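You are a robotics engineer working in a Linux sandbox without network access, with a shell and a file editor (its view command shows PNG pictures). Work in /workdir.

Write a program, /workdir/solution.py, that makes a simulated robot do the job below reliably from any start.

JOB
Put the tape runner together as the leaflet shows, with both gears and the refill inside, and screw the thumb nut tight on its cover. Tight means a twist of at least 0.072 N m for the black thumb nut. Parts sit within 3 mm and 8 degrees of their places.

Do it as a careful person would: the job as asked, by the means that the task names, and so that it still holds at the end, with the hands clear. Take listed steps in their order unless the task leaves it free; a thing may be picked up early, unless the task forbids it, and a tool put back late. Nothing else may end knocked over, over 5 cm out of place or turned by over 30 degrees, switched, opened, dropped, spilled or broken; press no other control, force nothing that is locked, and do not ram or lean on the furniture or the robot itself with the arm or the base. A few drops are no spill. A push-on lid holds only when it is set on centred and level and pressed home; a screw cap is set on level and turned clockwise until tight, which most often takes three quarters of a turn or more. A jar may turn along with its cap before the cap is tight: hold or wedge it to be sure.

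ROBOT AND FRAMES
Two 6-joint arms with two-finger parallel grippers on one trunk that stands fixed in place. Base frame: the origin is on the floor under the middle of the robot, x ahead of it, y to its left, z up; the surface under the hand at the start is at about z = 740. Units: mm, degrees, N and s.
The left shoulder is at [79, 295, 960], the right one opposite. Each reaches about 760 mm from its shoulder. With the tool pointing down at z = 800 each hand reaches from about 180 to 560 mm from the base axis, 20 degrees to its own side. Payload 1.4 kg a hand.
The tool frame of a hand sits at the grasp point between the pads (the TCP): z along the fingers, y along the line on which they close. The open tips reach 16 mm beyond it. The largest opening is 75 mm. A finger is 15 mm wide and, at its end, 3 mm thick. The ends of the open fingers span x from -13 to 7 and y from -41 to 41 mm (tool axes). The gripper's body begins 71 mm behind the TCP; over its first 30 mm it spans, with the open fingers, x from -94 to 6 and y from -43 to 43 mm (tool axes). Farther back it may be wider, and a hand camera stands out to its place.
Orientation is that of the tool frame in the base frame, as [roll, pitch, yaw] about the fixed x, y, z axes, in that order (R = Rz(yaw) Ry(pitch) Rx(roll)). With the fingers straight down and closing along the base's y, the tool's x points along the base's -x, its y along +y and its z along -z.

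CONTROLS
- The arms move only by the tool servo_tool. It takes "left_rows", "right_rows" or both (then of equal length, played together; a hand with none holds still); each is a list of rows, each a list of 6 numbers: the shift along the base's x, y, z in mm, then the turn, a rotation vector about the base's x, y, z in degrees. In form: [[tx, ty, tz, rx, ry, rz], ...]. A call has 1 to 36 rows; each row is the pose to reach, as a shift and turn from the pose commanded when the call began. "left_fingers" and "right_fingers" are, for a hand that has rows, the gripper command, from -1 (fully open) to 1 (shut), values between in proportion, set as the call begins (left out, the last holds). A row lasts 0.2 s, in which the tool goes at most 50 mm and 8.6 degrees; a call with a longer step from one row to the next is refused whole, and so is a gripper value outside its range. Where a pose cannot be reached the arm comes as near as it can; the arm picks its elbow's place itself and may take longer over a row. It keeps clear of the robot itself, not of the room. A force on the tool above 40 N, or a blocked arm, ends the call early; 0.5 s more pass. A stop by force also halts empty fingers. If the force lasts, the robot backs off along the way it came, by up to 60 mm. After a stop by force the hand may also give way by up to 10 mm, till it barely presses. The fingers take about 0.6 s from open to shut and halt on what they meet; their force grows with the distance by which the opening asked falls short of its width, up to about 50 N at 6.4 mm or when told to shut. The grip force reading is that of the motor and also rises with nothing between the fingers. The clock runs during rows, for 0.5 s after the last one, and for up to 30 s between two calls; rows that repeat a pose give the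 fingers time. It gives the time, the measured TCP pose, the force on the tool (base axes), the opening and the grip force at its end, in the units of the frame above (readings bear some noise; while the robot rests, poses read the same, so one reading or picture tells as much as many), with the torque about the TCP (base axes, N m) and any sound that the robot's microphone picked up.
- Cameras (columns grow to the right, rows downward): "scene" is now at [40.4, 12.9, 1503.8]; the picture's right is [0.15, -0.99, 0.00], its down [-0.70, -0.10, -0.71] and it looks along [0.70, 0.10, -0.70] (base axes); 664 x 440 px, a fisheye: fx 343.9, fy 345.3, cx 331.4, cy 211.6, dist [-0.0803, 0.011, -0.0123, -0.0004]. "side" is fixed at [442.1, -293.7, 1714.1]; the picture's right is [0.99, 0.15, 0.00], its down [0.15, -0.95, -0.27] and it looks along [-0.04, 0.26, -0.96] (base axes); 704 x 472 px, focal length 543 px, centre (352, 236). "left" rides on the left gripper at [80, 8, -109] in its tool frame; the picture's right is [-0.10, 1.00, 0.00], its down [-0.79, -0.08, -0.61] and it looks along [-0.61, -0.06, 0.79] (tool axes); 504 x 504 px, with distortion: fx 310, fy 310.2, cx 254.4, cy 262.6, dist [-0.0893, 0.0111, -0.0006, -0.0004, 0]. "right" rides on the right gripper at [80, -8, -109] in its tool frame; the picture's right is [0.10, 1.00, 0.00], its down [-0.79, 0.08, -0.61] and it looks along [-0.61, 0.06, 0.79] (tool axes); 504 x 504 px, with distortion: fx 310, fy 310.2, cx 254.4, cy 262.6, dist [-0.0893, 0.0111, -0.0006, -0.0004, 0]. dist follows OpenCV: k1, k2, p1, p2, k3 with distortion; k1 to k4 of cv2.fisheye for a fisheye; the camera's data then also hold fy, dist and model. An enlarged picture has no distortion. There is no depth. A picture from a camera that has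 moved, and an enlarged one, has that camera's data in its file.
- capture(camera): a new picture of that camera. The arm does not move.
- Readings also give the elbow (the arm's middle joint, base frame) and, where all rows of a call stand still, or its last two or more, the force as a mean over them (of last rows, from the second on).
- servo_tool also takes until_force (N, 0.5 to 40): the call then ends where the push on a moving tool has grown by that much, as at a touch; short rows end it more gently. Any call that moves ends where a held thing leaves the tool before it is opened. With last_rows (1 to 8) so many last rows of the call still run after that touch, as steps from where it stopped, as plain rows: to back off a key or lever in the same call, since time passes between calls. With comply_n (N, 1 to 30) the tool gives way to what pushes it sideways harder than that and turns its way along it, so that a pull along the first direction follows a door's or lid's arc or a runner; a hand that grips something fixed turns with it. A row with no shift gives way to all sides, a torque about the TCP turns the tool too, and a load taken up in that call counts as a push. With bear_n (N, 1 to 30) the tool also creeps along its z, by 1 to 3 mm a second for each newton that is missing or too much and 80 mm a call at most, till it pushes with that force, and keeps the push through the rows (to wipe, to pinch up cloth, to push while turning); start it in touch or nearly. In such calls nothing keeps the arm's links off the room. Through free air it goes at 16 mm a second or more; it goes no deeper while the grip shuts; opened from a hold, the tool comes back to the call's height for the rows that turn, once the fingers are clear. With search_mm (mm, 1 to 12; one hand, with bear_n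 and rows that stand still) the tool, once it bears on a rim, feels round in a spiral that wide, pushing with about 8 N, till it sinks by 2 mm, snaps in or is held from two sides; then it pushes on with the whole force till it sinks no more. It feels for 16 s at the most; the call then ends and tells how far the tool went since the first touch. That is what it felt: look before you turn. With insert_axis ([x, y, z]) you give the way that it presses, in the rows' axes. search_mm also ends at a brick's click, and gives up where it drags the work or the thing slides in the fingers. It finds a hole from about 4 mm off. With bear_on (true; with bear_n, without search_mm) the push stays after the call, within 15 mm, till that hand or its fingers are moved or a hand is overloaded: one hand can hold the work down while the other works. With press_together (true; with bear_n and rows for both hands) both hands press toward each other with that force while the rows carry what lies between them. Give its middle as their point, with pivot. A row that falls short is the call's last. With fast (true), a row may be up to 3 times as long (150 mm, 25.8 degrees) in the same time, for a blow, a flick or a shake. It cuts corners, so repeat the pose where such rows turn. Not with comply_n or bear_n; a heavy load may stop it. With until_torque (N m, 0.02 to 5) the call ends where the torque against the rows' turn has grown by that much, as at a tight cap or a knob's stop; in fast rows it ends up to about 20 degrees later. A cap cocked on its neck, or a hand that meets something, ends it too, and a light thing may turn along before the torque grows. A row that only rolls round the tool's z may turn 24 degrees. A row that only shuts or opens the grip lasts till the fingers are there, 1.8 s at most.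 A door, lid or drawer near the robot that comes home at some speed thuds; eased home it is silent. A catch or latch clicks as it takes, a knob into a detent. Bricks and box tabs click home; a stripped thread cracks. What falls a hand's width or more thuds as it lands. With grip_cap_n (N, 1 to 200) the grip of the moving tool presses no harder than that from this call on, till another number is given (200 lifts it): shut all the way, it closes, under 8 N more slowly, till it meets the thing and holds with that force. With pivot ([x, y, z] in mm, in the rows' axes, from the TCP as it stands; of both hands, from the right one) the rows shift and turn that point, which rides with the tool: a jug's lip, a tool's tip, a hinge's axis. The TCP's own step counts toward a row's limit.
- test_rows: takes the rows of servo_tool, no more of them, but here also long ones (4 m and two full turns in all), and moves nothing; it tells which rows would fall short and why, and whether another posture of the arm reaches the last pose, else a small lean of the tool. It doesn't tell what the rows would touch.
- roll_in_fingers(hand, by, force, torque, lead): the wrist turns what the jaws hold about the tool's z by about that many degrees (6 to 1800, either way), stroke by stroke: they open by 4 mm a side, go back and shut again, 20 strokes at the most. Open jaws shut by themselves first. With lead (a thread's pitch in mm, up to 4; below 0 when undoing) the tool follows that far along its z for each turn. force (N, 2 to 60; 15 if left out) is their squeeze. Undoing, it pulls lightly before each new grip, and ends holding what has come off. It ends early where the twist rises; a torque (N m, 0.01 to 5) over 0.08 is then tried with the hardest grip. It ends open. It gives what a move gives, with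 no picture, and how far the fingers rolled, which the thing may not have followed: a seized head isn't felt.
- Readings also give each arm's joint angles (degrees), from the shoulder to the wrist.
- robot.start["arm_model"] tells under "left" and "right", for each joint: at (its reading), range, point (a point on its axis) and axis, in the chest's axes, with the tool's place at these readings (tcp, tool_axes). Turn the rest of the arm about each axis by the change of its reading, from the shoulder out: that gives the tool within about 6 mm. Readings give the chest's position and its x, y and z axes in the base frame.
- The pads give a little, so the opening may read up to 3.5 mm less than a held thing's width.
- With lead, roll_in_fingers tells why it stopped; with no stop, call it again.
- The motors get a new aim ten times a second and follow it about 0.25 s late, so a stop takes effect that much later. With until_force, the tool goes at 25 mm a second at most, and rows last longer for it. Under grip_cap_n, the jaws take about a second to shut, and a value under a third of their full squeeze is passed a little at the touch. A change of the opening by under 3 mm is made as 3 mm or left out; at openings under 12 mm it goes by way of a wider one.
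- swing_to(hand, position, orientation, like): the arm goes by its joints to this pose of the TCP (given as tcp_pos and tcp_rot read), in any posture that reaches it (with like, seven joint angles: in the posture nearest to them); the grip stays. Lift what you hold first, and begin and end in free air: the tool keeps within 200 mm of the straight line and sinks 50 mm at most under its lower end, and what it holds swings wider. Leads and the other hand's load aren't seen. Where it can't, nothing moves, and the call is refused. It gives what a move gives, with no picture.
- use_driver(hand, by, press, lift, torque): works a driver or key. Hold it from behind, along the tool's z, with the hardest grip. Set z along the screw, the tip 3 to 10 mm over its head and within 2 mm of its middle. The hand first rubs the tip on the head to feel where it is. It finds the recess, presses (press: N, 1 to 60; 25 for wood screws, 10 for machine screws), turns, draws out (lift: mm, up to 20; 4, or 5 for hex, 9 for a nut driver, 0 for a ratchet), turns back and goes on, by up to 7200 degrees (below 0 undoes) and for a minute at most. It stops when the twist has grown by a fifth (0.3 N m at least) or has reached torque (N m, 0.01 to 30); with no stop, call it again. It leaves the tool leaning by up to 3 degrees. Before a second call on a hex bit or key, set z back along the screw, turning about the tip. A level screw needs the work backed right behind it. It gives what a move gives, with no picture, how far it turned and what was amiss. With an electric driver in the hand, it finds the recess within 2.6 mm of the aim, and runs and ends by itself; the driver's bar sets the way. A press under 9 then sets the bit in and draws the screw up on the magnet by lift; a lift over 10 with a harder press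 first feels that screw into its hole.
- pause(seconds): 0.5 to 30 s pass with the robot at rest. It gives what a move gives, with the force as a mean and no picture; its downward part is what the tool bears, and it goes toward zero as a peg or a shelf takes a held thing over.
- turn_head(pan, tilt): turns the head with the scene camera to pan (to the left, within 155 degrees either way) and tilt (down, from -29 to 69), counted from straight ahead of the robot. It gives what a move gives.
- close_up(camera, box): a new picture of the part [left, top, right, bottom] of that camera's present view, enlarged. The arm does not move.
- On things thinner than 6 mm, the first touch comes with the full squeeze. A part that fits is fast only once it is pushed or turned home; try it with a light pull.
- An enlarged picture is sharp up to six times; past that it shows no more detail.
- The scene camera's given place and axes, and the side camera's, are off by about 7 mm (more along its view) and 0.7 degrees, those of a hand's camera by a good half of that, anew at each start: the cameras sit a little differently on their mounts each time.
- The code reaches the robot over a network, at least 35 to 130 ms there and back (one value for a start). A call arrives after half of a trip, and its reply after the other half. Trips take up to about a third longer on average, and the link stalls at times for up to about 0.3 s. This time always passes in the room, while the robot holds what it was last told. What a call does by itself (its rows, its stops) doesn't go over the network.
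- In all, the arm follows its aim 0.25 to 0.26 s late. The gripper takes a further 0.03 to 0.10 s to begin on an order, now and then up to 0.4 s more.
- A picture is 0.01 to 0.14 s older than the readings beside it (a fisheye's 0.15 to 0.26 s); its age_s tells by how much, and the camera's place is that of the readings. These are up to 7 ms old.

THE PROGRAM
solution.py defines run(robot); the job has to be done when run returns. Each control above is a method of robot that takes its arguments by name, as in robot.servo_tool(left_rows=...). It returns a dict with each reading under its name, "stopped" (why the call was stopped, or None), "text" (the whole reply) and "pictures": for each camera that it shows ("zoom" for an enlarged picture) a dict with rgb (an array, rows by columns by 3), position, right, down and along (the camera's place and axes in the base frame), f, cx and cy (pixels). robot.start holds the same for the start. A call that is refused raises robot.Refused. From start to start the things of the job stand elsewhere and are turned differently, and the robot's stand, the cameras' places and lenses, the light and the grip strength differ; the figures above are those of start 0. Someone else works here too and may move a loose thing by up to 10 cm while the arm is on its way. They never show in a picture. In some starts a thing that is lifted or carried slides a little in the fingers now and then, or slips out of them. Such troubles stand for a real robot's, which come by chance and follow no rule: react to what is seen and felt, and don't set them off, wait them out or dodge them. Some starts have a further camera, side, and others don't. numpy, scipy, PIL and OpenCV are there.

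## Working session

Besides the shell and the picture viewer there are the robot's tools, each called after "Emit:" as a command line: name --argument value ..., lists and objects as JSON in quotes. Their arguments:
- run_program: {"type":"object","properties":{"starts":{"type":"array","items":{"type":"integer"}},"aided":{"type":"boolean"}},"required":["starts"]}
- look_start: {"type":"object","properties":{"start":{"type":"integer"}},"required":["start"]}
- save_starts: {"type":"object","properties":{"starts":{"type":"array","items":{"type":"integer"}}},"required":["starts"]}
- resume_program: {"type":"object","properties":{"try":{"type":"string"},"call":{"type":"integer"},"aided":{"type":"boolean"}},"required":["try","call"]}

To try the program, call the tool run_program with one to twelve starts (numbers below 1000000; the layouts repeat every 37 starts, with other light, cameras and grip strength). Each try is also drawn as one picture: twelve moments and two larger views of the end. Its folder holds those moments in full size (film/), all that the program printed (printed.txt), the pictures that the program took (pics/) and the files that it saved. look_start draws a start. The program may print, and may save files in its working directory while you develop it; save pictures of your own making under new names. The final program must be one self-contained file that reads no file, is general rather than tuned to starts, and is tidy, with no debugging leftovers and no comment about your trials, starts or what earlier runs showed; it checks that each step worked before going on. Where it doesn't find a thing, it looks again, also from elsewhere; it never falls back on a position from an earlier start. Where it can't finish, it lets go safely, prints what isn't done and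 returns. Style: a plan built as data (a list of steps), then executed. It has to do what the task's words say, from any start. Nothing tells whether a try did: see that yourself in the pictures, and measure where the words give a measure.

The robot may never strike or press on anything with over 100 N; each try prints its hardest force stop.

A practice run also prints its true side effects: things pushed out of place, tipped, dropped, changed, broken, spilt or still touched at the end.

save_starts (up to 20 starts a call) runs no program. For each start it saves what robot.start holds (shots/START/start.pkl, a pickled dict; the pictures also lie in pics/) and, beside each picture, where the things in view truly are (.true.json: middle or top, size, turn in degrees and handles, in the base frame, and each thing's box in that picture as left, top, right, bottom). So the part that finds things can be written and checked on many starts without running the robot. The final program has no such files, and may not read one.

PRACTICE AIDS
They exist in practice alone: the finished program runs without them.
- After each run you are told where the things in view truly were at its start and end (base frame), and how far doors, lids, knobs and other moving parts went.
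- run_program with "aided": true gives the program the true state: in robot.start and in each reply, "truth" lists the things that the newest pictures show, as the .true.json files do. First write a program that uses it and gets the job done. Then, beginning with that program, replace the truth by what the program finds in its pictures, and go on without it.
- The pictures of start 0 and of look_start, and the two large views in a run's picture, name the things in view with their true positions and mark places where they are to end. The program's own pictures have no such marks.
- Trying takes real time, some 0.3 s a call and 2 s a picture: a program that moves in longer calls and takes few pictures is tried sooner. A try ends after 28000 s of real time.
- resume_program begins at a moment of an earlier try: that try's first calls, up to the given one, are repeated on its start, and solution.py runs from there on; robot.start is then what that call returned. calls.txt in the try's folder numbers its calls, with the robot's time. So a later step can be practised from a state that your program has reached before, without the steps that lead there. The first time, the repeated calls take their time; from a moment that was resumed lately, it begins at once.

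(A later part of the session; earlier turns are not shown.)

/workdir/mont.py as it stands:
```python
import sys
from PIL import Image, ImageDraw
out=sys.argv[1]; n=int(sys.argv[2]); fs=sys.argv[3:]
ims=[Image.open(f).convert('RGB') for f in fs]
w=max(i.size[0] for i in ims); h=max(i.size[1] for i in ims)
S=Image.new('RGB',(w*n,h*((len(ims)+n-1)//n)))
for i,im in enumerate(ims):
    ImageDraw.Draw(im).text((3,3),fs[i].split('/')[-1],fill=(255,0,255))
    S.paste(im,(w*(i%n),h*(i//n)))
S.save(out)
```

```bash
mkdir -p /workdir/dev && cd /workdir/dev && cat > base.py <<'E'
import numpy as np, pickle, cv2
from scipy.spatial.transform import Rotation as Rot
np.set_printoptions(precision=2,suppress=True,linewidth=170)
SIDE={'left':1.0,'right':-1.0}
R0=np.diag([-1.,1,-1])
LO=np.array([-148,-88,2,-88,2,-118.]);HI=np.array([173,118,175,88,178,118.])
def rx(a):
    c,s=np.cos(np.radians(a)),np.sin(np.radians(a));return np.array([[1,0,0],[0,c,-s],[0,s,c]])
def ry(a):
    c,s=np.cos(np.radians(a)),np.sin(np.radians(a));return np.array([[c,0,s],[0,1,0],[-s,0,c]])
def rz(a):
    c,s=np.cos(np.radians(a)),np.sin(np.radians(a));return np.array([[c,-s,0],[s,c,0],[0,0,1]])
def T(R=np.eye(3),p=(0,0,0)):
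    M=np.eye(4);M[:3,:3]=R;M[:3,3]=p;return M
def inv(M): return T(M[:3,:3].T,-M[:3,:3].T@M[:3,3])
def rv(R): return Rot.from_matrix(R[:3,:3]).as_rotvec(degrees=True)
def ex(v): return Rot.from_rotvec(v,degrees=True).as_matrix()
def fk(h,q):
    s=SIDE[h];Z=rz(-s*q[0]);b=q[1]+q[2]+q[3]-180
    p=np.array([20.,0,0])+ry(q[1])@[0,0,264]+ry(q[1]+q[2]-90)@[245,0,60]+ry(b)@[0,0,-74]
    R=Z@ry(b)@rx(s*(q[4]-90))@rz(s*q[5])@R0
    return T(R,np.array([60,300*s,960])+Z@p+R@[44,0,166.3])
def ik(h,M):
    s=SIDE[h];R=M[:3,:3];w=M[:3,3]-R@[44,0,166.3]-[60,300*s,960]
    psi=np.degrees(np.arctan2(w[1],w[0]));N=rz(-psi)@R@R0
    a=np.degrees(np.arcsin(np.clip(-N[1,2],-1,1)));b=np.degrees(np.arctan2(N[0,2],N[2,2]));c=np.degrees(np.arctan2(N[1,0],N[1,1]))
    v=np.array([np.hypot(w[0],w[1])-20,0,w[2]])-ry(b)@[0,0,-74]
    L2=np.hypot(245,60);d=np.hypot(v[0],v[2]);cb=(d*d-264**2-L2**2)/(2*264*L2)
    if abs(cb)>1: return None
    e=np.arccos(cb);q2=np.degrees(np.arctan2(v[0],v[2])-np.arctan2(L2*np.sin(e),264+L2*np.cos(e)))
    q3=np.degrees(e+np.arctan2(60,245))
    return np.array([-s*psi,q2,q3,b+180-q2-q3,90+s*a,s*c])
def ok(q,m=3): return q is not None and (q>LO+m).all() and (q<HI-m).all() and q[2]>28
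def tool(yaw,lean=0,roll=0): return rz(yaw)@ry(-lean)@rx(roll)@R0
CAM={h:None for h in SIDE}
def cam_pose(p): return T(np.c_[p['right'],p['down'],p['along']],p['position'])
def project(p,X):
    C=cam_pose(p);x=(np.atleast_2d(X)-C[:3,3])@C[:3,:3];n=x[:,:2]/x[:,2:]
    m=p.get('model')
    if m=='radial':
        k1,k2,p1,p2,k3=p['dist'];r2=(n**2).sum(1)[:,None]
        n=n*(1+k1*r2+k2*r2**2+k3*r2**3)+np.c_[2*p1*n[:,0]*n[:,1]+p2*(r2[:,0]+2*n[:,0]**2),p1*(r2[:,0]+2*n[:,1]**2)+2*p2*n[:,0]*n[:,1]]
    elif m=='fisheye':
        r=np.linalg.norm(n,axis=1)[:,None]+1e-12;t=np.arctan(r);k=p['dist'];n=n/r*t*(1+k[0]*t**2+k[1]*t**4+k[2]*t**6+k[3]*t**8)
    return n*[p['f'],p.get('fy',p['f'])]+[p['cx'],p['cy']]
class Rig:
    def __init__(s,robot):
        s.robot=robot;s.r=robot.start;s.log=[];s.n=0
        s.lens={c:{k:v for k,v in p.items() if k!='rgb'} for c,p in s.r['pictures'].items()}
        s.mount={h:inv(s.pose(h))@cam_pose(s.lens[h]) for h in SIDE}
    def pose(s,h): return T(Rot.from_euler('xyz',s.r[h+'_tcp_rot'],degrees=True).as_matrix(),s.r[h+'_tcp_pos'])
    def q(s,h): return np.array(s.r[h+'_joint angles'])[[0,1,3,4,5,6]]
    def call(s,name,**kw):
        r=getattr(s.robot,name)(**kw);s.n+=1
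        if 'left_tcp_pos' in r: s.r=r
        return r
    def rows(s,h,poses,hold=0,**kw):
        M=s.pose(h);rows=[list(map(float,np.r_[P[:3,3]-M[:3,3],rv(P[:3,:3]@M[:3,:3].T)])) for P in poses]
        return s.call('servo_tool',**{h+'_rows':rows+[rows[-1]]*hold},**kw)
    def line(s,h,G,step=25,**kw):
        M=s.pose(h);d=G[:3,3]-M[:3,3];w=rv(G[:3,:3]@M[:3,:3].T);n=int(max(1,np.ceil(np.linalg.norm(d)/step),np.ceil(np.linalg.norm(w)/6)))
        return s.rows(h,[T(ex(w*k/n)@M[:3,:3],M[:3,3]+d*k/n) for k in range(1,n+1)],**kw)
    def joint(s,h,G,**kw):
        q1=ik(h,G);assert ok(q1,0),(q1,G)
        for _ in range(3):
            q0=ik(h,s.pose(h));n=2
            while True:
                P=[fk(h,q0+(q1-q0)*k/n) for k in range(n+1)]
                if max(max(np.linalg.norm(a[:3,3]-b[:3,3])/40,np.linalg.norm(rv(a@inv(b)))/7.5) for a,b in zip(P,P[1:]))<1:break
                n+=1
            r=s.rows(h,P[1:23],**kw)
            if n<=22: return r
    def zoom(s,h,X,size,tag=''):
        L=dict(s.lens[h])
        if h in SIDE:
            C=s.pose(h)@s.mount[h];L.update(position=C[:3,3],right=C[:3,0],down=C[:3,1],along=C[:3,2])
        u=project(L,X)[0];d=((np.array(X)-L['position'])@L['along']);w=size/d*L['f']/2
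        W,H=(504,504) if h in SIDE else (664,440)
        box=[int(max(0,u[0]-w)),int(max(0,u[1]-w)),int(min(W,u[0]+w)),int(min(H,u[1]+w))]
        r=s.call('close_up',camera=h,box=box);p=r['pictures']['zoom']
        s.keep(h,p,tag,box=box,truth=r.get('truth'));return p
    def keep(s,h,p,tag,**kw):
        s.log.append(dict(pic=p,tag=tag,cam=h,n=s.n,read={k:v for k,v in s.r.items() if k not in('pictures','text')},**kw))
    def save(s): pickle.dump(dict(log=s.log,lens=s.lens,mount=s.mount),open('log.pkl','wb'))
if __name__=='__main__':
    for st in (0,5,9):
        d=pickle.load(open(f'/workdir/shots/{st}/start.pkl','rb'))
        class F: start=d
        g=Rig(F)
        for h in SIDE: print(g.q(h),ik(h,g.pose(h)),fk(h,g.q(h))[:3,3]-g.pose(h)[:3,3]);print(g.mount[h].round(3).tolist(),g.lens[h]['f'],g.lens[h]['cx'],g.lens[h]['cy'],g.lens[h]['dist'])
E
python3 base.py
cat > ../solution.py <<'E'
import sys; sys.path.insert(0,'/workdir/dev')
from base import *
def run(robot):
    g=Rig(robot)
    try:
        g.joint('right',T(tool(-30),[280,-430,930]))
        P={'shell':[380,76,755],'red':[260,-14,756],'blue':[229,-134,756],'refill':[437,314,754],'cover':[459,-43,758],'nut':[306,131,754]}
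        S={'shell':125,'red':48,'blue':38,'refill':125,'cover':130,'nut':38}
        for h,names in (('left',['refill','shell','nut']),('right',['cover','red','blue'])):
            for n in names:
                X=np.array(P[n],float)
                base=np.degrees(np.arctan2(X[1]-300*SIDE[h],X[0]-60))
                M=g.pose(h);M[2,3]=880;g.line(h,M)
                for dy,lean in ((0,-25),(0,0),(0,25),(-80,10),(80,10)):
                    R=tool(base+dy,lean)
                    d=(R@g.mount[h][:3,:3])@[0,-0.25,1];d/=np.linalg.norm(d)
                    for dist in np.arange(150,260,10):
                        p=X-d*dist-R@g.mount[h][:3,3]
                        if p[2]>812: break
                    G=T(R,p)
                    if not ok(ik(h,G)): print('skip',n,dy,lean,ik(h,G));continue
                    g.joint(h,G);r=g.line(h,G,hold=2)
                    print(n,dy,lean,dist,g.pose(h)[:3,3]-p,rv(g.pose(h)@inv(G)),r['stopped'],g.q(h))
                    g.zoom(h,X,S[n]+12,n)
            M=g.pose(h);M[2,3]=880;g.line(h,M)
            if h=='left': g.joint(h,T(tool(30),[280,430,930]))
        h='right'
        g.joint(h,T(tool(30),[400,-100,830]),hold=2)
        for ax in range(3):
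            for sg in (1,-1):
                M0=g.pose(h)
                for k in range(8):
                    row=[0.]*6;row[ax]=sg*1.0
                    r=g.call('servo_tool',right_rows=[row])
                    print('ax',ax,'cmd',sg*(k+1),g.pose(h)[:3,3]-M0[:3,3],rv(g.pose(h)@inv(M0)),g.q(h),r['right_ft_force'],r['time_s'])
    finally: g.save()
E
```

```text
[14.7 11.6 95.9 72.5 90.4 14.9] [14.64 11.59 95.87 72.45 90.44 14.84] [-0.45 -0.35 -0.12]
[[-0.099, -0.788, -0.608, 80.592], [0.995, -0.078, -0.061, 8.05], [0.001, -0.611, 0.792, -109.928], [0.0, 0.0, 0.0, 1.0]] 310.0 254.4 262.6 [-0.09  0.01 -0.   -0.    0.  ]
[41.3 11.9 82.3 87.  89.8 41.1] [41.26 11.9  82.24 87.01 89.79 41.15] [-0.27 -0.04 -0.23]
[[0.097, -0.788, -0.608, 78.934], [0.995, 0.077, 0.059, -8.111], [0.0, -0.61, 0.792, -109.36], [0.0, 0.0, 0.0, 1.0]] 310.0 254.4 262.6 [-0.09  0.01 -0.   -0.    0.  ]
[15.9 13.1 94.  72.1 89.5 15.9] [15.94 13.08 94.01 72.04 89.52 15.94] [-0.11  0.23 -0.02]
[[-0.097, -0.787, -0.609, 79.766], [0.995, -0.076, -0.06, 8.459], [0.001, -0.612, 0.791, -109.794], [0.0, 0.0, 0.0, 1.0]] 310.0 254.4 262.6 [-0.09  0.01 -0.   -0.    0.  ]
[43.2 15.9 78.4 85.5 90.3 43.1] [43.19 15.94 78.4  85.51 90.28 43.09] [-0.02 -0.01  0.2 ]
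[[0.098, -0.786, -0.61, 79.843], [0.995, 0.078, 0.06, -8.851], [0.0, -0.613, 0.79, -109.404], [0.0, 0.0, 0.0, 1.0]] 310.0 254.4 262.6 [-0.09  0.01 -0.   -0.    0.  ]
[43.4 15.5 83.9 80.1 89.5 43.2] [43.36 15.5  83.9  80.04 89.56 43.26] [-0.44 -0.07  0.08]
[[-0.097, -0.787, -0.61, 79.824], [0.995, -0.077, -0.059, 7.42], [-0.0, -0.612, 0.79, -109.738], [0.0, 0.0, 0.0, 1.0]] 310.0 254.4 262.6 [-0.09  0.01 -0.   -0.    0.  ]
[11.4  7.6 86.6 85.3 89.6 11.5] [11.35  7.58 86.59 85.33 89.59 11.45] [ 0.09  0.25 -0.13]
[[0.098, -0.787, -0.61, 80.325], [0.995, 0.078, 0.06, -7.288], [0.001, -0.612, 0.791, -109.331], [0.0, 0.0, 0.0, 1.0]] 310.0 254.4 262.6 [-0.09  0.01 -0.   -0.    0.  ]
```

Emit:
run_program --starts '[8]' --aided true

```text
start 8: the program ran to its end; ended at 166 s after 134 calls; force stops 0; side effects: none; picture: runs/005_start8/film.png
truly, at the start (base frame, mm): large red gear middle [260.0, -14.0, 756.0], turned 30.0 degrees; small blue gear middle [229.0, -134.0, 756.0], turned -73.0 degrees; tape refill middle [437.0, 314.0, 754.0], turned -15.0 degrees; teal runner cover middle [459.0, -43.0, 758.0], turned -4.0 degrees; black thumb nut middle [306.0, 131.0, 754.0], turned 25.0 degrees; grey runner shell middle [380.0, 76.0, 762.0], turned -90.0 degrees; runner parts board middle [345.0, 80.0, 747.0], turned -90.0 degrees; tape runner leaflet middle [656.0, 148.0, 873.0], turned -90.0 degrees
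truly, at the end (base frame, mm): large red gear middle [260.0, -14.0, 756.0], turned 30.0 degrees; small blue gear middle [308.0, -115.0, 756.0], turned -65.0 degrees; tape refill middle [437.0, 314.0, 754.0], turned -15.0 degrees; teal runner cover middle [459.0, -43.0, 758.0], turned -4.0 degrees; black thumb nut middle [306.0, 131.0, 754.0], turned 25.0 degrees; grey runner shell middle [380.0, 76.0, 762.0], turned -90.0 degrees; runner parts board middle [345.0, 80.0, 747.0], turned -90.0 degrees; foam sticker f middle [490.0, -423.0, 754.0], turned -90.0 degrees; tape runner leaflet middle [656.0, 148.0, 873.0], turned -90.0 degrees
 90.   1.2] [-8.2, -4.4, 0.3] 145.7
ax 1 cmd -1 [0.6 1.1 0.4] [ 0.1  -0.17 -0.  ] [31.1 43.2 78.6 57.2 90.   1.2] [-0.1, 0.5, -0.2] 146.5
ax 1 cmd -2 [ 0.   0.2 -0.4] [ 0.05 -0.09  0.  ] [31.  43.2 78.8 57.2 90.   1.2] [2.1, 0.5, 0.7] 147.4
ax 1 cmd -3 [-1.7 -1.4 -2.1] [-0.15  0.26 -0.1 ] [31.  43.2 79.3 57.  90.   1.2] [1.6, 1.0, -0.4] 148.2
ax 1 cmd -4 [-1.6 -1.7 -2.1] [-0.15  0.26 -0.1 ] [30.9 43.2 79.3 57.1 90.   1.2] [1.5, 1.5, -0.8] 149.1
ax 1 cmd -5 [-2.2 -2.7 -2.5] [-0.25  0.43 -0.1 ] [30.9 43.2 79.5 57.  90.   1.1] [1.6, 1.1, -1.2] 149.9
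ax 1 cmd -6 [-1.5 -3.6 -3. ] [-0.25  0.43 -0.1 ] [30.7 43.2 79.5 57.  90.   1. ] [-0.3, -0.9, -0.1] 150.7
ax 1 cmd -7 [-1.6 -4.7 -3.6] [-0.25  0.43 -0.1 ] [30.6 43.2 79.8 56.9 90.   0.9] [3.1, 2.0, -0.4] 151.6
ax 1 cmd -8 [-1.8 -4.7 -3.6] [-0.3   0.52 -0.1 ] [30.6 43.2 79.8 56.9 90.   0.9] [1.9, 2.5, 0.3] 152.4
ax 2 cmd 1 [ 0.  -0.3  0.1] [0. 0. 0.] [30.6 43.1 79.9 56.9 90.   0.8] [4.6, 4.0, -0.2] 153.3
ax 2 cmd 2 [-0.4 -0.6  1.5] [0. 0. 0.] [30.6 42.9 79.9 57.1 90.   0.9] [2.4, 1.8, -3.1] 154.1
ax 2 cmd 3 [-0.6 -0.3  3.3] [ 0.1  -0.17  0.2 ] [30.6 42.6 80.  57.1 90.   0.8] [7.6, 4.5, -1.1] 155.0
ax 2 cmd 4 [-0.1 -1.4  3.4] [ 0.05 -0.09 -0.  ] [30.5 42.7 79.8 57.3 90.   0.7] [-1.3, -0.5, -1.3] 155.8
ax 2 cmd 5 [ 0.1 -1.1  3.4] [ 0.1  -0.17  0.  ] [30.5 42.7 79.8 57.2 90.   0.7] [-0.1, 1.0, -0.1] 156.7
ax 2 cmd 6 [-0.5 -1.2  4.1] [ 0.05 -0.09  0.1 ] [30.5 42.6 79.8 57.4 90.   0.8] [0.8, 0.3, -1.0] 157.5
ax 2 cmd 7 [-0.2 -1.4  4.6] [ 0.05 -0.09  0.1 ] [30.5 42.6 79.6 57.6 90.   0.7] [0.0, 0.3, -0.5] 158.3
ax 2 cmd 8 [-0.2 -0.6  6.4] [ 0.1  -0.17  0.1 ] [30.6 42.4 79.6 57.7 90.   0.8] [2.3, 1.1, -0.7] 159.2
ax 2 cmd -1 [-0.1 -0.4 -0.1] [-0.05  0.09 -0.  ] [30.5 42.5 79.5 57.8 90.   0.7] [0.1, 0.3, -0.9] 160.0
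ax 2 cmd -2 [ 0.3 -0.4 -0.3] [ 0.   0.  -0.1] [30.5 42.5 79.5 57.7 90.   0.7] [0.1, 1.0, -0.8] 160.9
ax 2 cmd -3 [ 0.4 -0.1 -0.3] [ 0.05 -0.09 -0.  ] [30.5 42.5 79.6 57.6 90.   0.7] [1.8, 1.5, 0.6] 161.7
ax 2 cmd -4 [ 0.2 -0.9 -0.6] [ 0.   0.  -0.1] [30.5 42.4 79.7 57.6 90.   0.7] [1.8, 1.3, -1.0] 162.5
ax 2 cmd -5 [-1.5 -0.5 -2.4] [-0.1   0.17 -0.  ] [30.6 42.5 80.  57.5 90.   0.8] [-4.8, -3.8, -1.5] 163.4
ax 2 cmd -6 [-0.4 -1.2 -2.4] [-0.05  0.09 -0.1 ] [30.4 42.5 80.  57.3 90.   0.7] [-0.2, 0.7, 0.2] 164.2
ax 2 cmd -7 [-0.2 -0.9 -2.5] [ 0.   0.  -0.1] [30.5 42.5 80.  57.2 90.   0.7] [1.5, 0.2, -0.1] 165.1
ax 2 cmd -8 [ 0.3 -0.5 -2.5] [ 0.05 -0.09 -0.1 ] [30.5 42.5 80.  57.1 90.   0.7] [-0.2, 0.5, -0.1] 165.9
```

```bash
cd /workdir/runs/005_start8 && cat printed.txt | cut -c1-170; ls pics | grep png | tr '\n' ' '
```

```text
skip refill 0 -25 None
refill 0 0 190 [1.05 0.59 0.46] [ 0.11 -0.2  -0.13] None [-2.1 41.2 85.7 52.9 90.1  0. ]
refill 0 25 190 [ 0.47  0.42 -0.04] [ 0.   -0.1   0.07] None [ -2.1  17.3 126.3  11.3  90.    0.1]
refill -80 10 190 [ 0.69 -1.07  1.58] [-0.37 -0.18 -0.21] None [ -1.   30.7 101.9  45.3  79.8 -78.8]
refill 80 10 190 [ 0.7  -0.49 -0.82] [ 0.05 -0.4   0.2 ] None [ -3.2  30.9 102.2  44.5  99.8  78.9]
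skip shell 0 -25 None
shell 0 0 190 [ 2.2  -1.54 -0.24] [-0.25 -0.19 -0.21] None [35.  44.3 80.1 55.3 89.9 -0.2]
shell 0 25 190 [-0.15  0.61 -0.04] [-0.07  0.05  0.05] None [ 35.   19.5 122.9  12.7  90.    0.1]
shell -80 10 190 [ 0.39 -1.16  1.68] [-0.27  0.13 -0.01] None [ 36.1  33.3  97.4  47.3  79.9 -78.8]
shell 80 10 190 [-0.43 -0.99 -1.92] [-0.07 -0.21 -0.14] None [34.1 33.6 97.9 46.5 99.9 78.8]
nut 0 -25 200 [-0.56  0.74 -0.56] [-0.02  0.13  0.13] None [34.4 55.  70.3 79.8 89.9  0. ]
nut 0 0 190 [-1.72  0.43 -0.34] [0.06 0.08 0.09] None [ 34.6  25.9 111.3  42.9  90.    0.3]
nut 0 25 190 [0.86 0.38 1.36] [-0.42 -0.44 -0.25] None [ 34.3   1.7 145.2   7.6  89.8  -0.3]
nut -80 10 190 [ 0.84 -1.58  0.68] [ 0.09 -0.04  0.19] None [ 36.1  16.5 123.4  38.   80.3 -78. ]
nut 80 10 190 [-0.88  2.75 -1.02] [-0.14 -0.14  0.15] None [ 32.7  16.  124.6  37.2  99.8  78.2]
skip cover 0 -25 None
skip cover 0 0 [32.91 74.68 23.66 81.65 90.    0.12]
cover 0 25 190 [ 0.38 -0.49  0.5 ] [0.17 0.23 0.04] None [32.7 34.3 98.7 22.1 89.7  0. ]
cover -80 10 180 [ 2.95 -0.93  1.05] [-0.14  0.   -0.1 ] None [31.2 53.4 63.5 61.2 99.9 78.3]
cover 80 10 180 [ 0.11 -0.9  -0.25] [ 0.13 -0.05  0.2 ] None [ 34.1  52.   66.3  59.5  80.1 -78.7]
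skip red 0 -25 [55.12 71.43 39.57 93.99 89.97  0.07]
red 0 0 190 [-0.52  0.53  1.09] [-0.25 -0.19  0.07] None [55.4 35.1 95.6 49.4 90.3  0.3]
red 0 25 190 [-2.35 -1.02 -0.9 ] [-0.05 -0.07 -0.08] None [ 55.5  11.4 133.9   9.6  90.3   0.5]
red -80 10 190 [0.15 1.54 1.52] [ 0.14 -0.17  0.3 ] None [ 54.2  25.4 109.8  42.7  99.9  78.7]
red 80 10 190 [-0.03 -1.48 -0.58] [-0.28 -0.    0.1 ] None [ 56.   25.4 110.5  42.5  80.3 -79. ]
blue 0 -25 190 [0.45 0.43 0.65] [ 0.06  0.06 -0.23] None [44.5 42.9 94.8 67.3 89.9  0.2]
blue 0 0 190 [-0.94 -1.9  -0.71] [-0.28  0.14 -0.19] None [ 44.5  14.3 127.6  38.4  90.1   0.2]
blue 0 25 190 [6.79 6.48 1.8 ] [-5.45  5.44 -0.22] None [ 44.6  -4.3 148.3  18.7  90.1   0.3]
blue -80 10 190 [-0.82 -0.88 -0.28] [-0.14 -0.02 -0.1 ] None [ 43.1   4.2 138.5  35.5  99.9  78.5]
blue 80 10 190 [-29.61 -19.62   5.12] [ -8.9    0.16 -86.55] None [ 43.9   3.9 138.2  36.   91.3   6. ]
ax 0 cmd 1 [1.2 0.8 0.3] [0.  0.  0.1] [30.4 42.3 80.5 56.2 90.1  0.7] [-2.9, -0.4, -0.9] 126.4
ax 0 cmd 2 [2.1 1.1 0.3] [0.  0.  0.1] [30.4 42.5 80.1 56.4 90.1  0.7] [-2.3, -0.7, -1.0] 127.3
ax 0 cmd 3 [2.6 1.8 0.7] [0.  0.  0.1] [30.4 42.6 79.8 56.6 90.1  0.6] [-2.9, -1.8, 0.2] 128.1
ax 0 cmd 4 [4.  1.1 0.7] [-0.05  0.09  0.  ] [30.2 42.9 79.3 56.9 90.1  0.5] [-2.5, -1.8, 0.3] 128.9
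ax 0 cmd 5 [ 4.5  1.2 -0.3] [-0.05  0.09  0.  ] [30.2 43.1 79.2 56.9 90.1  0.5] [-7.1, -2.7, -0.4] 129.8
ax 0 cmd 6 [ 7.   1.8 -0.1] [-0.14  0.04 -0.  ] [30.2 43.6 78.3 57.2 90.1  0.4] [-2.8, -0.7, 0.1] 130.6
ax 0 cmd 7 [7.2 1.7 0. ] [-0.09 -0.05 -0.  ] [30.1 43.6 78.3 57.2 90.1  0.4] [-1.7, -0.9, 0.3] 131.5
ax 0 cmd 8 [8.7 1.5 1.5] [-0.09 -0.05 -0.  ] [30.  43.7 77.6 57.7 90.1  0.3] [-3.1, -1.5, -0.2] 132.3
ax 0 cmd -1 [0.1 0.7 0.3] [ 0.05 -0.09  0.  ] [30.1 43.7 77.6 57.6 90.1  0.3] [1.7, 0.9, 0.3] 133.1
ax 0 cmd -2 [-2.  -0.5 -1.4] [-0.15  0.26 -0.  ] [30.1 43.7 78.1 57.6 90.1  0.3] [0.8, 0.2, 0.4] 134.0
ax 0 cmd -3 [-3.7 -1.2 -3.1] [-0.3   0.52  0.1 ] [30.1 43.7 78.5 57.4 90.1  0.3] [1.4, 1.3, 0.6] 134.8
ax 0 cmd -4 [-4.2 -0.3 -2.9] [-0.21  0.57  0.1 ] [30.2 43.7 78.5 57.4 90.1  0.4] [-0.2, 0.1, -0.1] 135.7
ax 0 cmd -5 [-6.2 -1.6 -4.7] [-0.41  0.92  0.2 ] [30.2 43.6 79.1 57.3 90.   0.4] [2.3, 0.8, -0.1] 136.5
ax 0 cmd -6 [-7.4 -1.9 -4.8] [-0.41  0.92  0.2 ] [30.3 43.4 79.5 57.1 90.   0.4] [1.1, -0.1, -0.7] 137.3
ax 0 cmd -7 [-8.3 -2.3 -4. ] [-0.41  0.92  0.2 ] [30.3 43.1 79.8 57.1 90.   0.4] [2.7, 1.3, -0.9] 138.2
ax 0 cmd -8 [-8.2 -3.5 -3.4] [-0.36  0.83  0.  ] [30.1 42.9 80.1 57.  90.   0.5] [5.7, 3.7, 0.5] 139.0
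ax 1 cmd 1 [-1.3  1.6 -0.4] [-0.05  0.09  0.2 ] [30.4 42.9 80.1 57.  90.   0.5] [1.7, 0.9, 0.0] 139.9
ax 1 cmd 2 [-1.6  2.4 -0.3] [-0.05  0.09  0.2 ] [30.5 42.9 80.1 57.  90.   0.7] [-0.1, 1.0, 0.2] 140.7
ax 1 cmd 3 [-2.1  3.5  0. ] [-0.05  0.09  0.2 ] [30.6 42.9 79.9 57.1 90.   0.8] [-1.5, -2.1, -1.0] 141.5
ax 1 cmd 4 [-0.8  3.8  0.7] [ 0.1  -0.17  0.2 ] [30.6 43.  79.7 57.1 90.   0.7] [-1.3, -0.9, -0.3] 142.4
ax 1 cmd 5 [-0.3  5.1  1.1] [ 0.15 -0.26  0.2 ] [30.7 43.  79.6 57.1 90.   0.8] [-1.0, -1.8, 0.5] 143.2
ax 1 cmd 6 [-1.2  6.9  1.3] [ 0.2  -0.35  0.2 ] [31.  43.  79.6 57.  90.   1.1] [-2.1, -1.8, 0.5] 144.0
ax 1 cmd 7 [0.1 7.6 2.2] [ 0.3  -0.52  0.1 ] [31.  43.  79.1 57.2 90.   1.2] [-6.0, -3.8, -1.5] 144.9
ax 1 cmd 8 [1.  8.6 2.5] [ 0.3  -0.52  0.1 ] [31.  43.2 78.7 57.3 90.   1.2] [-8.2, -4.4, 0.3] 145.7
ax 1 cmd -1 [0.6 1.1 0.4] [ 0.1  -0.17 -0.  ] [31.1 43.2 78.6 57.2 90.   1.2] [-0.1, 0.5, -0.2] 146.5
ax 1 cmd -2 [ 0.   0.2 -0.4] [ 0.05 -0.09  0.  ] [31.  43.2 78.8 57.2 90.   1.2] [2.1, 0.5, 0.7] 147.4
ax 1 cmd -3 [-1.7 -1.4 -2.1] [-0.15  0.26 -0.1 ] [31.  43.2 79.3 57.  90.   1.2] [1.6, 1.0, -0.4] 148.2
ax 1 cmd -4 [-1.6 -1.7 -2.1] [-0.15  0.26 -0.1 ] [30.9 43.2 79.3 57.1 90.   1.2] [1.5, 1.5, -0.8] 149.1
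ax 1 cmd -5 [-2.2 -2.7 -2.5] [-0.25  0.43 -0.1 ] [30.9 43.2 79.5 57.  90.   1.1] [1.6, 1.1, -1.2] 149.9
ax 1 cmd -6 [-1.5 -3.6 -3. ] [-0.25  0.43 -0.1 ] [30.7 43.2 79.5 57.  90.   1. ] [-0.3, -0.9, -0.1] 150.7
ax 1 cmd -7 [-1.6 -4.7 -3.6] [-0.25  0.43 -0.1 ] [30.6 43.2 79.8 56.9 90.   0.9] [3.1, 2.0, -0.4] 151.6
ax 1 cmd -8 [-1.8 -4.7 -3.6] [-0.3   0.52 -0.1 ] [30.6 43.2 79.8 56.9 90.   0.9] [1.9, 2.5, 0.3] 152.4
ax 2 cmd 1 [ 0.  -0.3  0.1] [0. 0. 0.] [30.6 43.1 79.9 56.9 90.   0.8] [4.6, 4.0, -0.2] 153.3
ax 2 cmd 2 [-0.4 -0.6  1.5] [0. 0. 0.] [30.6 42.9 79.9 57.1 90.   0.9] [2.4, 1.8, -3.1] 154.1
ax 2 cmd 3 [-0.6 -0.3  3.3] [ 0.1  -0.17  0.2 ] [30.6 42.6 80.  57.1 90.   0.8] [7.6, 4.5, -1.1] 155.0
ax 2 cmd 4 [-0.1 -1.4  3.4] [ 0.05 -0.09 -0.  ] [30.5 42.7 79.8 57.3 90.   0.7] [-1.3, -0.5, -1.3] 155.8
ax 2 cmd 5 [ 0.1 -1.1  3.4] [ 0.1  -0.17  0.  ] [30.5 42.7 79.8 57.2 90.   0.7] [-0.1, 1.0, -0.1] 156.7
ax 2 cmd 6 [-0.5 -1.2  4.1] [ 0.05 -0.09  0.1 ] [30.5 42.6 79.8 57.4 90.   0.8] [0.8, 0.3, -1.0] 157.5
ax 2 cmd 7 [-0.2 -1.4  4.6] [ 0.05 -0.09  0.1 ] [30.5 42.6 79.6 57.6 90.   0.7] [0.0, 0.3, -0.5] 158.3
ax 2 cmd 8 [-0.2 -0.6  6.4] [ 0.1  -0.17  0.1 ] [30.6 42.4 79.6 57.7 90.   0.8] [2.3, 1.1, -0.7] 159.2
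ax 2 cmd -1 [-0.1 -0.4 -0.1] [-0.05  0.09 -0.  ] [30.5 42.5 79.5 57.8 90.   0.7] [0.1, 0.3, -0.9] 160.0
ax 2 cmd -2 [ 0.3 -0.4 -0.3] [ 0.   0.  -0.1] [30.5 42.5 79.5 57.7 90.   0.7] [0.1, 1.0, -0.8] 160.9
ax 2 cmd -3 [ 0.4 -0.1 -0.3] [ 0.05 -0.09 -0.  ] [30.5 42.5 79.6 57.6 90.   0.7] [1.8, 1.5, 0.6] 161.7
ax 2 cmd -4 [ 0.2 -0.9 -0.6] [ 0.   0.  -0.1] [30.5 42.4 79.7 57.6 90.   0.7] [1.8, 1.3, -1.0] 162.5
ax 2 cmd -5 [-1.5 -0.5 -2.4] [-0.1   0.17 -0.  ] [30.6 42.5 80.  57.5 90.   0.8] [-4.8, -3.8, -1.5] 163.4
ax 2 cmd -6 [-0.4 -1.2 -2.4] [-0.05  0.09 -0.1 ] [30.4 42.5 80.  57.3 90.   0.7] [-0.2, 0.7, 0.2] 164.2
ax 2 cmd -7 [-0.2 -0.9 -2.5] [ 0.   0.  -0.1] [30.5 42.5 80.  57.2 90.   0.7] [1.5, 0.2, -0.1] 165.1
ax 2 cmd -8 [ 0.3 -0.5 -2.5] [ 0.05 -0.09 -0.1 ] [30.5 42.5 80.  57.1 90.   0.7] [-0.2, 0.5, -0.1] 165.9
000_left.png 000_right.png 000_scene.png 000_side.png 006_zoom.png 009_zoom.png 013_zoom.png 017_zoom.png 022_zoom.png 025_zoom.png 029_zoom.png 033_zoom.png 038_zoom.png 041_zoom.png 045_zoom.png 049_zoom.png 053_zoom.png 061_zoom.png 064_zoom.png 068_zoom.png 073_zoom.png 076_zoom.png 080_zoom.png 084_zoom.png 089_zoom.png 092_zoom.png 096_zoom.png 099_zoom.png 103_zoom.png 
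```

```bash
cd /workdir/runs/005_start8/pics && python3 /workdir/mont.py /workdir/v/a.png 4 0{06,09,13,17,22,25,29,33}_zoom.png && python3 /workdir/mont.py /workdir/v/b.png 4 0{38,41,45,49,61,64,68,73,76,80,84,89}_zoom.png
```

```text
(no output)
```

View /workdir/v/a.png

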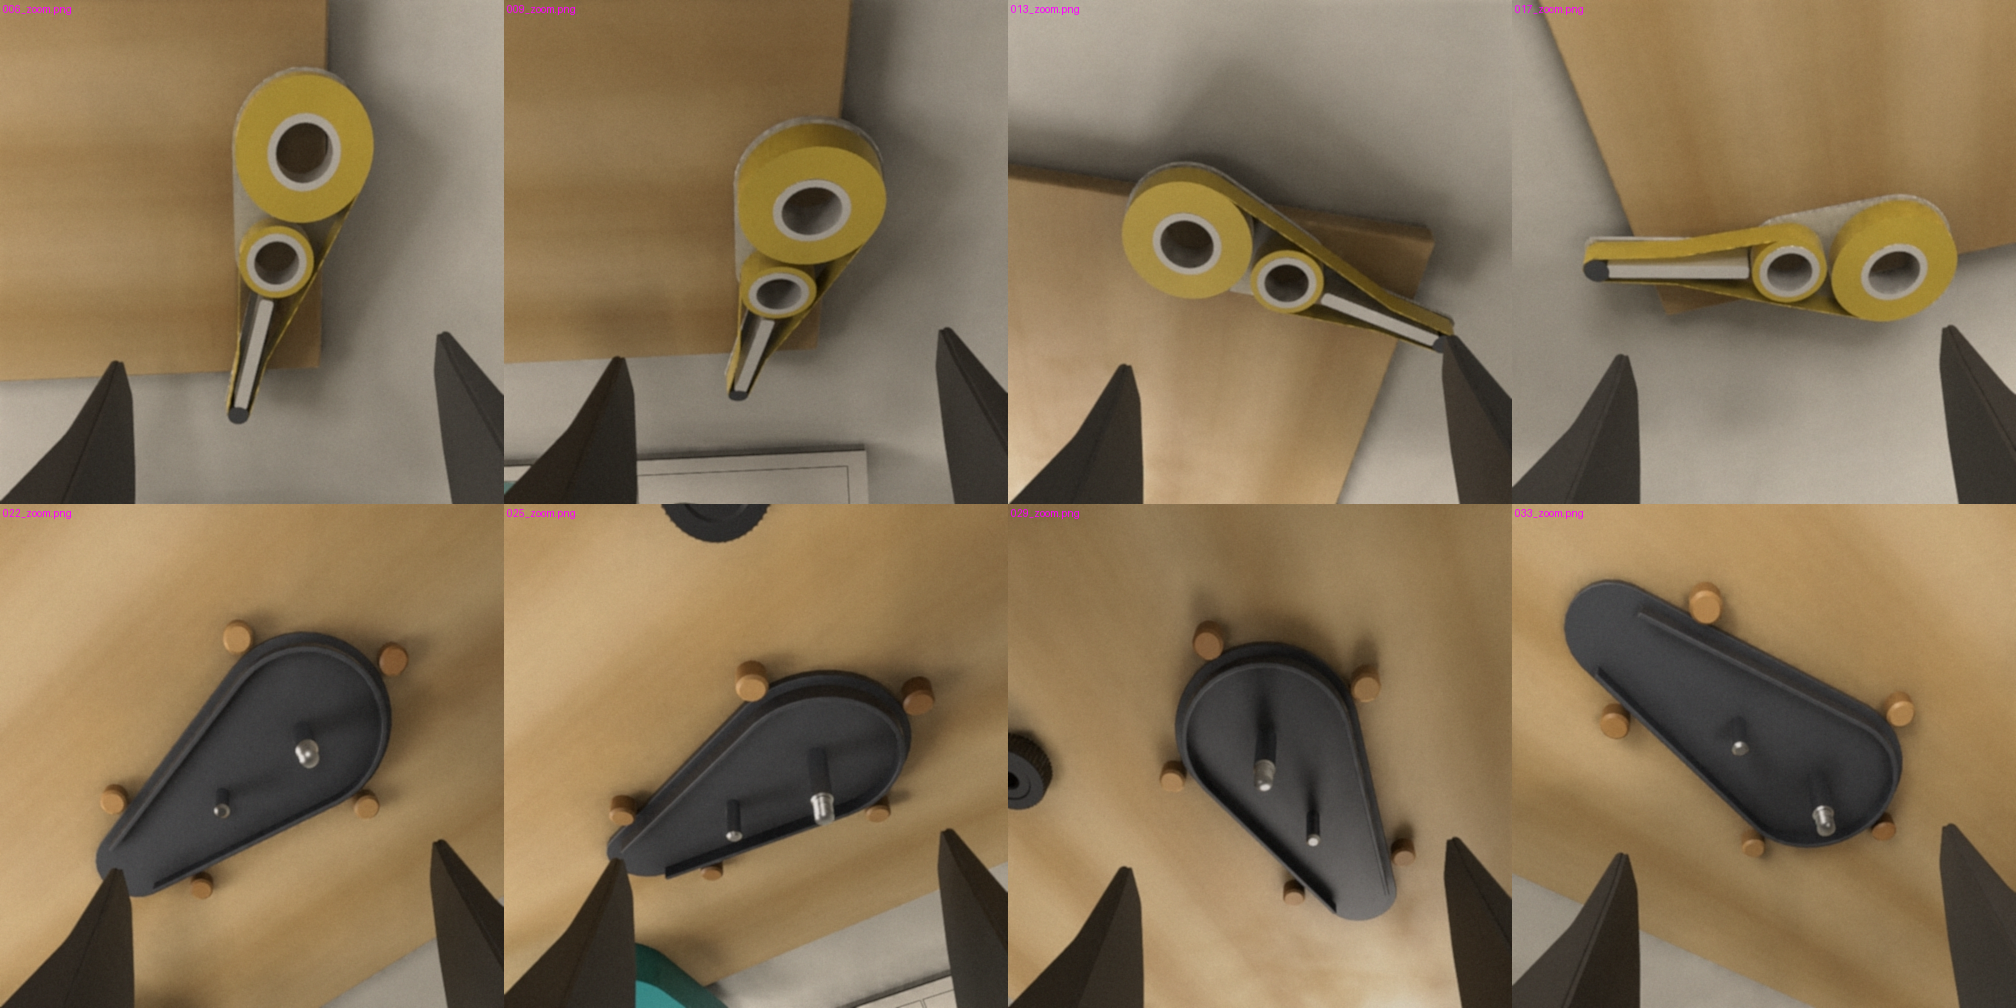

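View /workdir/v/b.png

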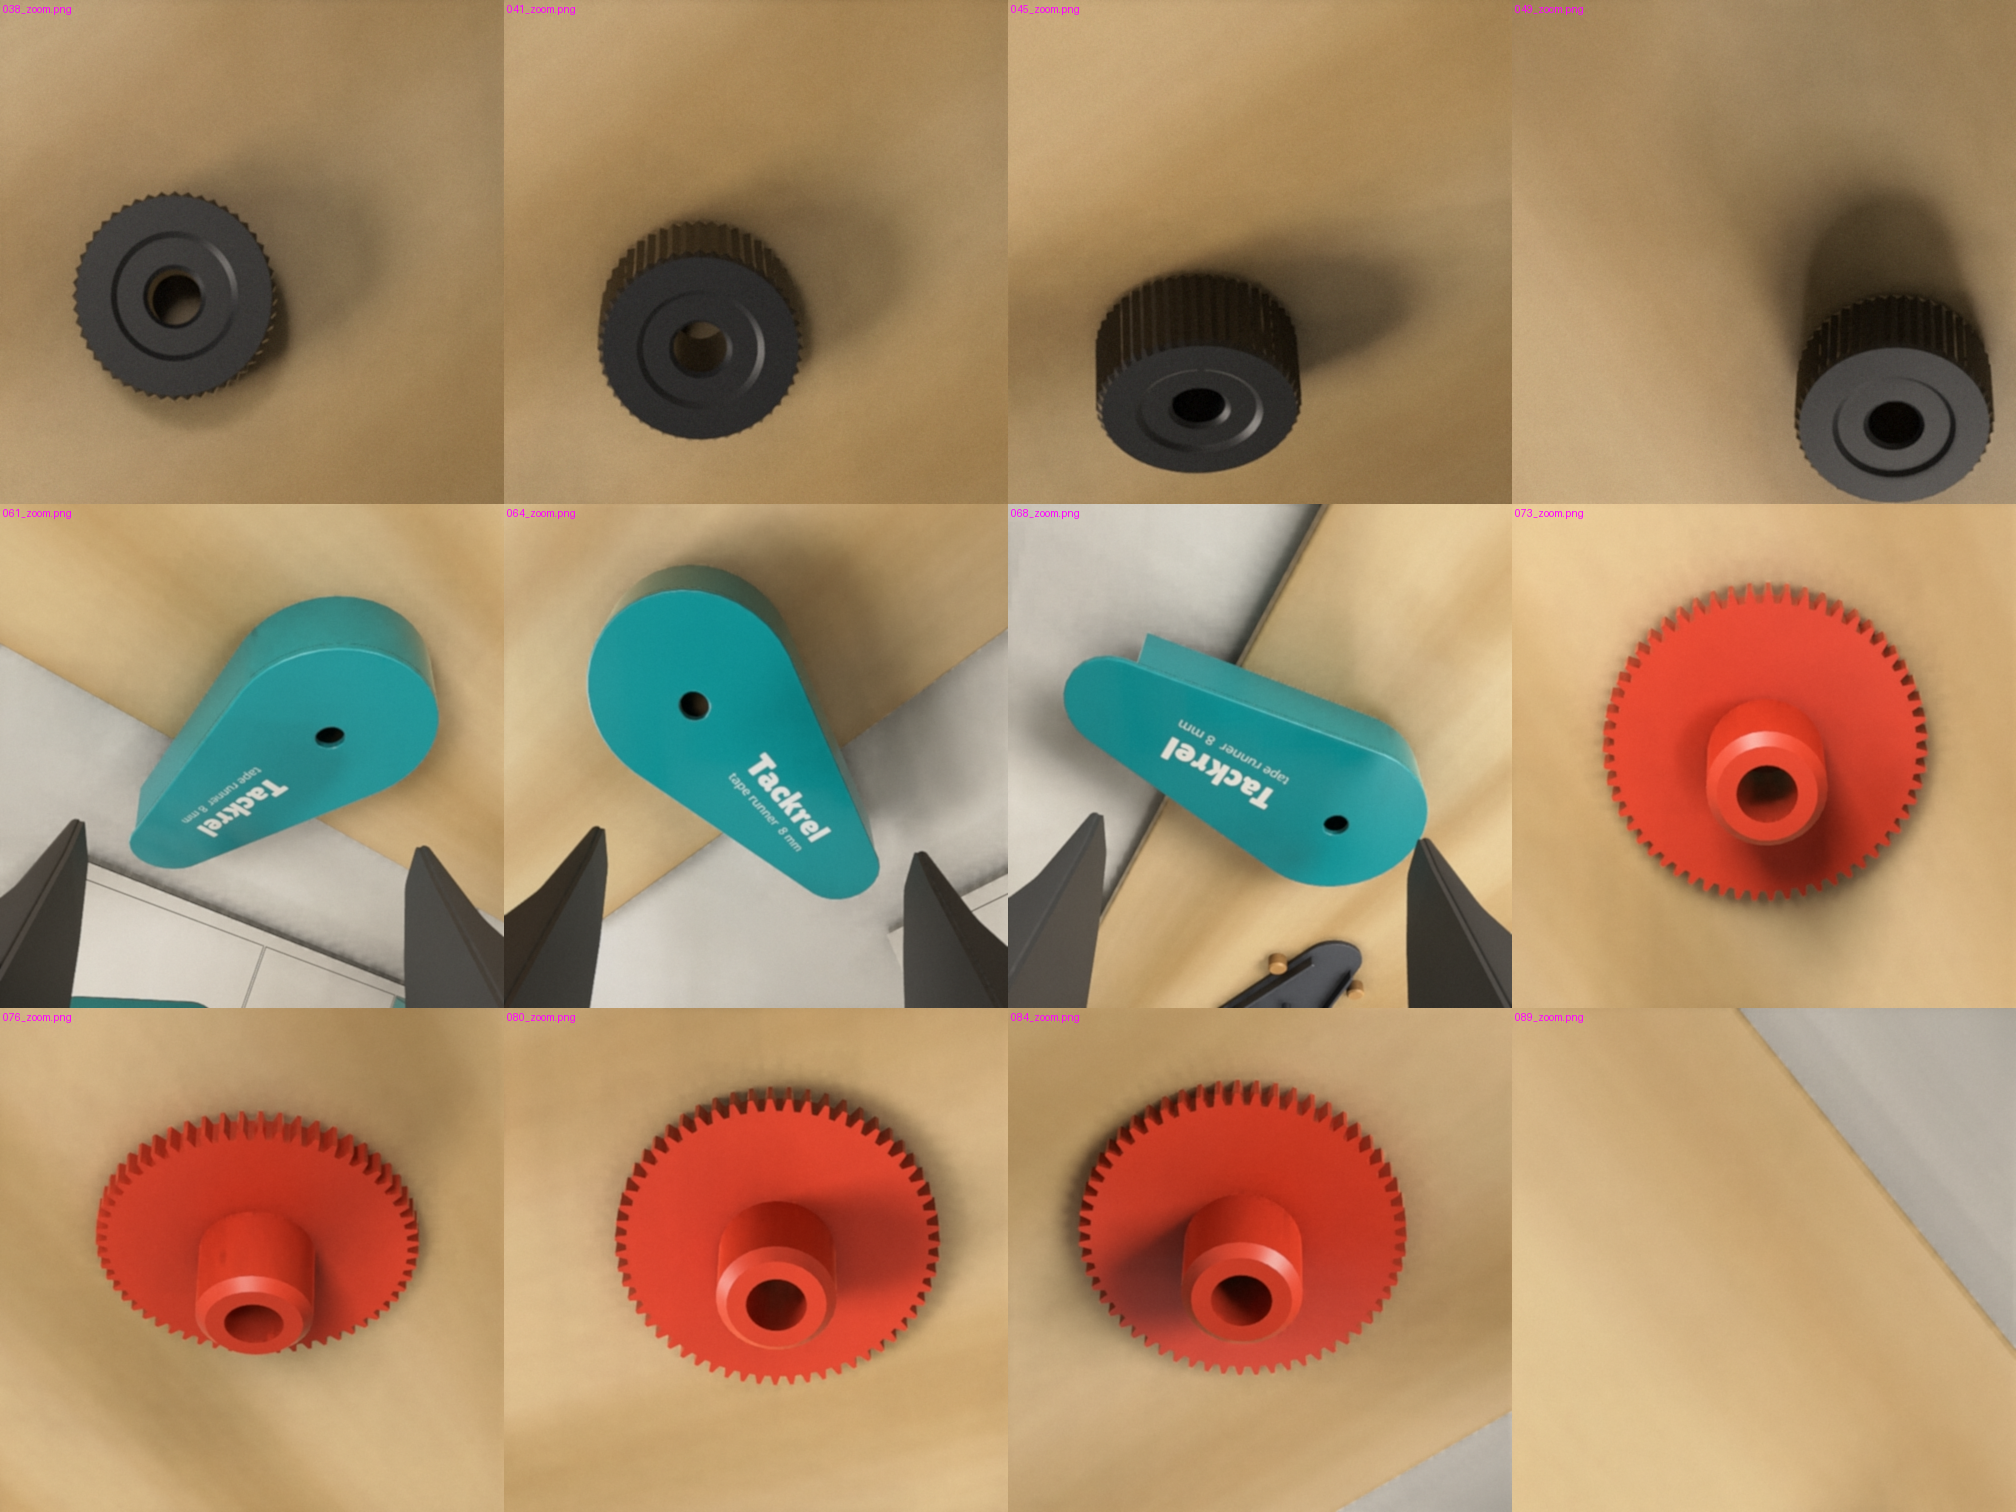

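```bash
cd /workdir && cat >> dev/base.py <<'E'
def view(g,h,X,dy,lean,zmin=812,d0=150,tiltrow=-0.25):
    X=np.array(X,float)
    base=np.degrees(np.arctan2(X[1]-300*SIDE[h],X[0]-60))
    R=tool(base+dy,lean)
    d=(R@g.mount[h][:3,:3])@[0,tiltrow,1];d/=np.linalg.norm(d)
    for dist in np.arange(d0,300,5):
        p=X-d*dist-R@g.mount[h][:3,3]
        if p[2]>zmin: break
    G=T(R,p)
    if not ok(ik(h,G)): print('skip',dy,lean,ik(h,G));return False
    g.joint(h,G);r=g.line(h,G,hold=1)
    return True
E
cat > solution.py <<'E'
import sys; sys.path.insert(0,'/workdir/dev')
from base import *
def run(robot):
    g=Rig(robot)
    try:
        g.joint('right',T(tool(-30),[280,-430,930]))
        h='left'
        X=np.array([380,90,762.])
        for dy,lean in ((0,-15),(0,5),(35,30),(-80,10),(90,20),(-55,35)):
            if view(g,h,X,dy,lean,zmin=800,d0=120,tiltrow=-0.3):
                g.zoom(h,[380,80,755],130,'shell');g.zoom(h,[380,104,765],50,'shell_stud');g.zoom(h,[380,66,757],60,'shell_post')
        M=g.pose(h);M[2,3]=880;g.line(h,M)
        X=[394,209,754]
        for dy,lean in ((0,-15),(0,25),(-80,20),(90,20)):
            if view(g,h,X,dy,lean,zmin=790,d0=120,tiltrow=-0.3):
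                g.zoom(h,X,125,'refill');g.zoom(h,[405,203,754],70,'refill')
        M=g.pose(h);M[2,3]=880;g.line(h,M)
        g.joint(h,T(tool(0),[300,100,900]),hold=2)
        # the other hand looks at this one
        def look(C,X):
            C=np.array(C,float);z=np.array(X)-C;z/=np.linalg.norm(z);return z
        g.joint('right',T(tool(80,45),[330,-60,900]),hold=1)
        for yaw in (0,-90,45):
            g.joint(h,T(tool(yaw),[340,90,900]),hold=2)
            r=g.call('capture',camera='right');g.keep('right',r['pictures']['right'],'hand')
            g.zoom('right',[340,90,920],130,'hand')
        g.joint(h,T(tool(0),[340,300,900]),hold=2)
        for f in (-1,-0.5,0,0.4,0.7,1):
            r=g.call('servo_tool',left_rows=[[0]*6]*4,left_fingers=f)
            print('fingers',f,r['left_width'],r['left_gripper_force'])
            g.zoom(h,g.pose(h)[:3,3],110,'fingers')
        h='right'
        g.joint(h,T(tool(30),[330,-150,860]),hold=2)
        tr=[t for t in g.call('capture',camera='scene')['truth'] if 'blue' in t['name']][0]
        X=tr['centre'];print(X)
        for dy,lean in ((0,-30),(0,-10),(0,10),(-70,0)):
            tr=[t for t in g.call('capture',camera='right')['truth'] if 'blue' in t['name']]
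            if tr: X=tr[0]['centre']
            if view(g,h,X,dy,lean,zmin=795,d0=120,tiltrow=-0.3):g.zoom(h,X,50,'blue')
        g.joint(h,T(tool(30),[400,-100,830]),hold=2)
        M0=g.pose(h)
        def rep(n,r): print(n,g.pose(h)[:3,3]-M0[:3,3],rv(g.pose(h)@inv(M0)),g.q(h),r['right_ft_force'],r['time_s'])
        for k in range(4): rep('pause',g.call('pause',seconds=1))
        for k in range(8): rep('zero',g.call('servo_tool',right_rows=[[0]*6]))
        for k in range(5): rep('zero6',g.call('servo_tool',right_rows=[[0]*6]*6))
        for k in range(10): rep('tiny',g.call('servo_tool',right_rows=[[0,0,0.05*(-1)**k,0,0,0]]))
        for k in range(10): rep('tinyhold',g.call('servo_tool',right_rows=[[0,0,0.05*(-1)**k,0,0,0]]*5))
        for k in range(16): rep('5mm',g.call('servo_tool',right_rows=[[0,0,5*(-1)**k,0,0,0]]))
        for k in range(16): rep('5mmhold',g.call('servo_tool',right_rows=[[0,0,5*(-1)**k,0,0,0]]*5))
        for k in range(16): rep('5mmslow',g.call('servo_tool',right_rows=[[0,0,0.5*j*(-1)**k,0,0,0] for j in range(1,11)]))
    finally: g.save()
E
```

```text
(no output)
```

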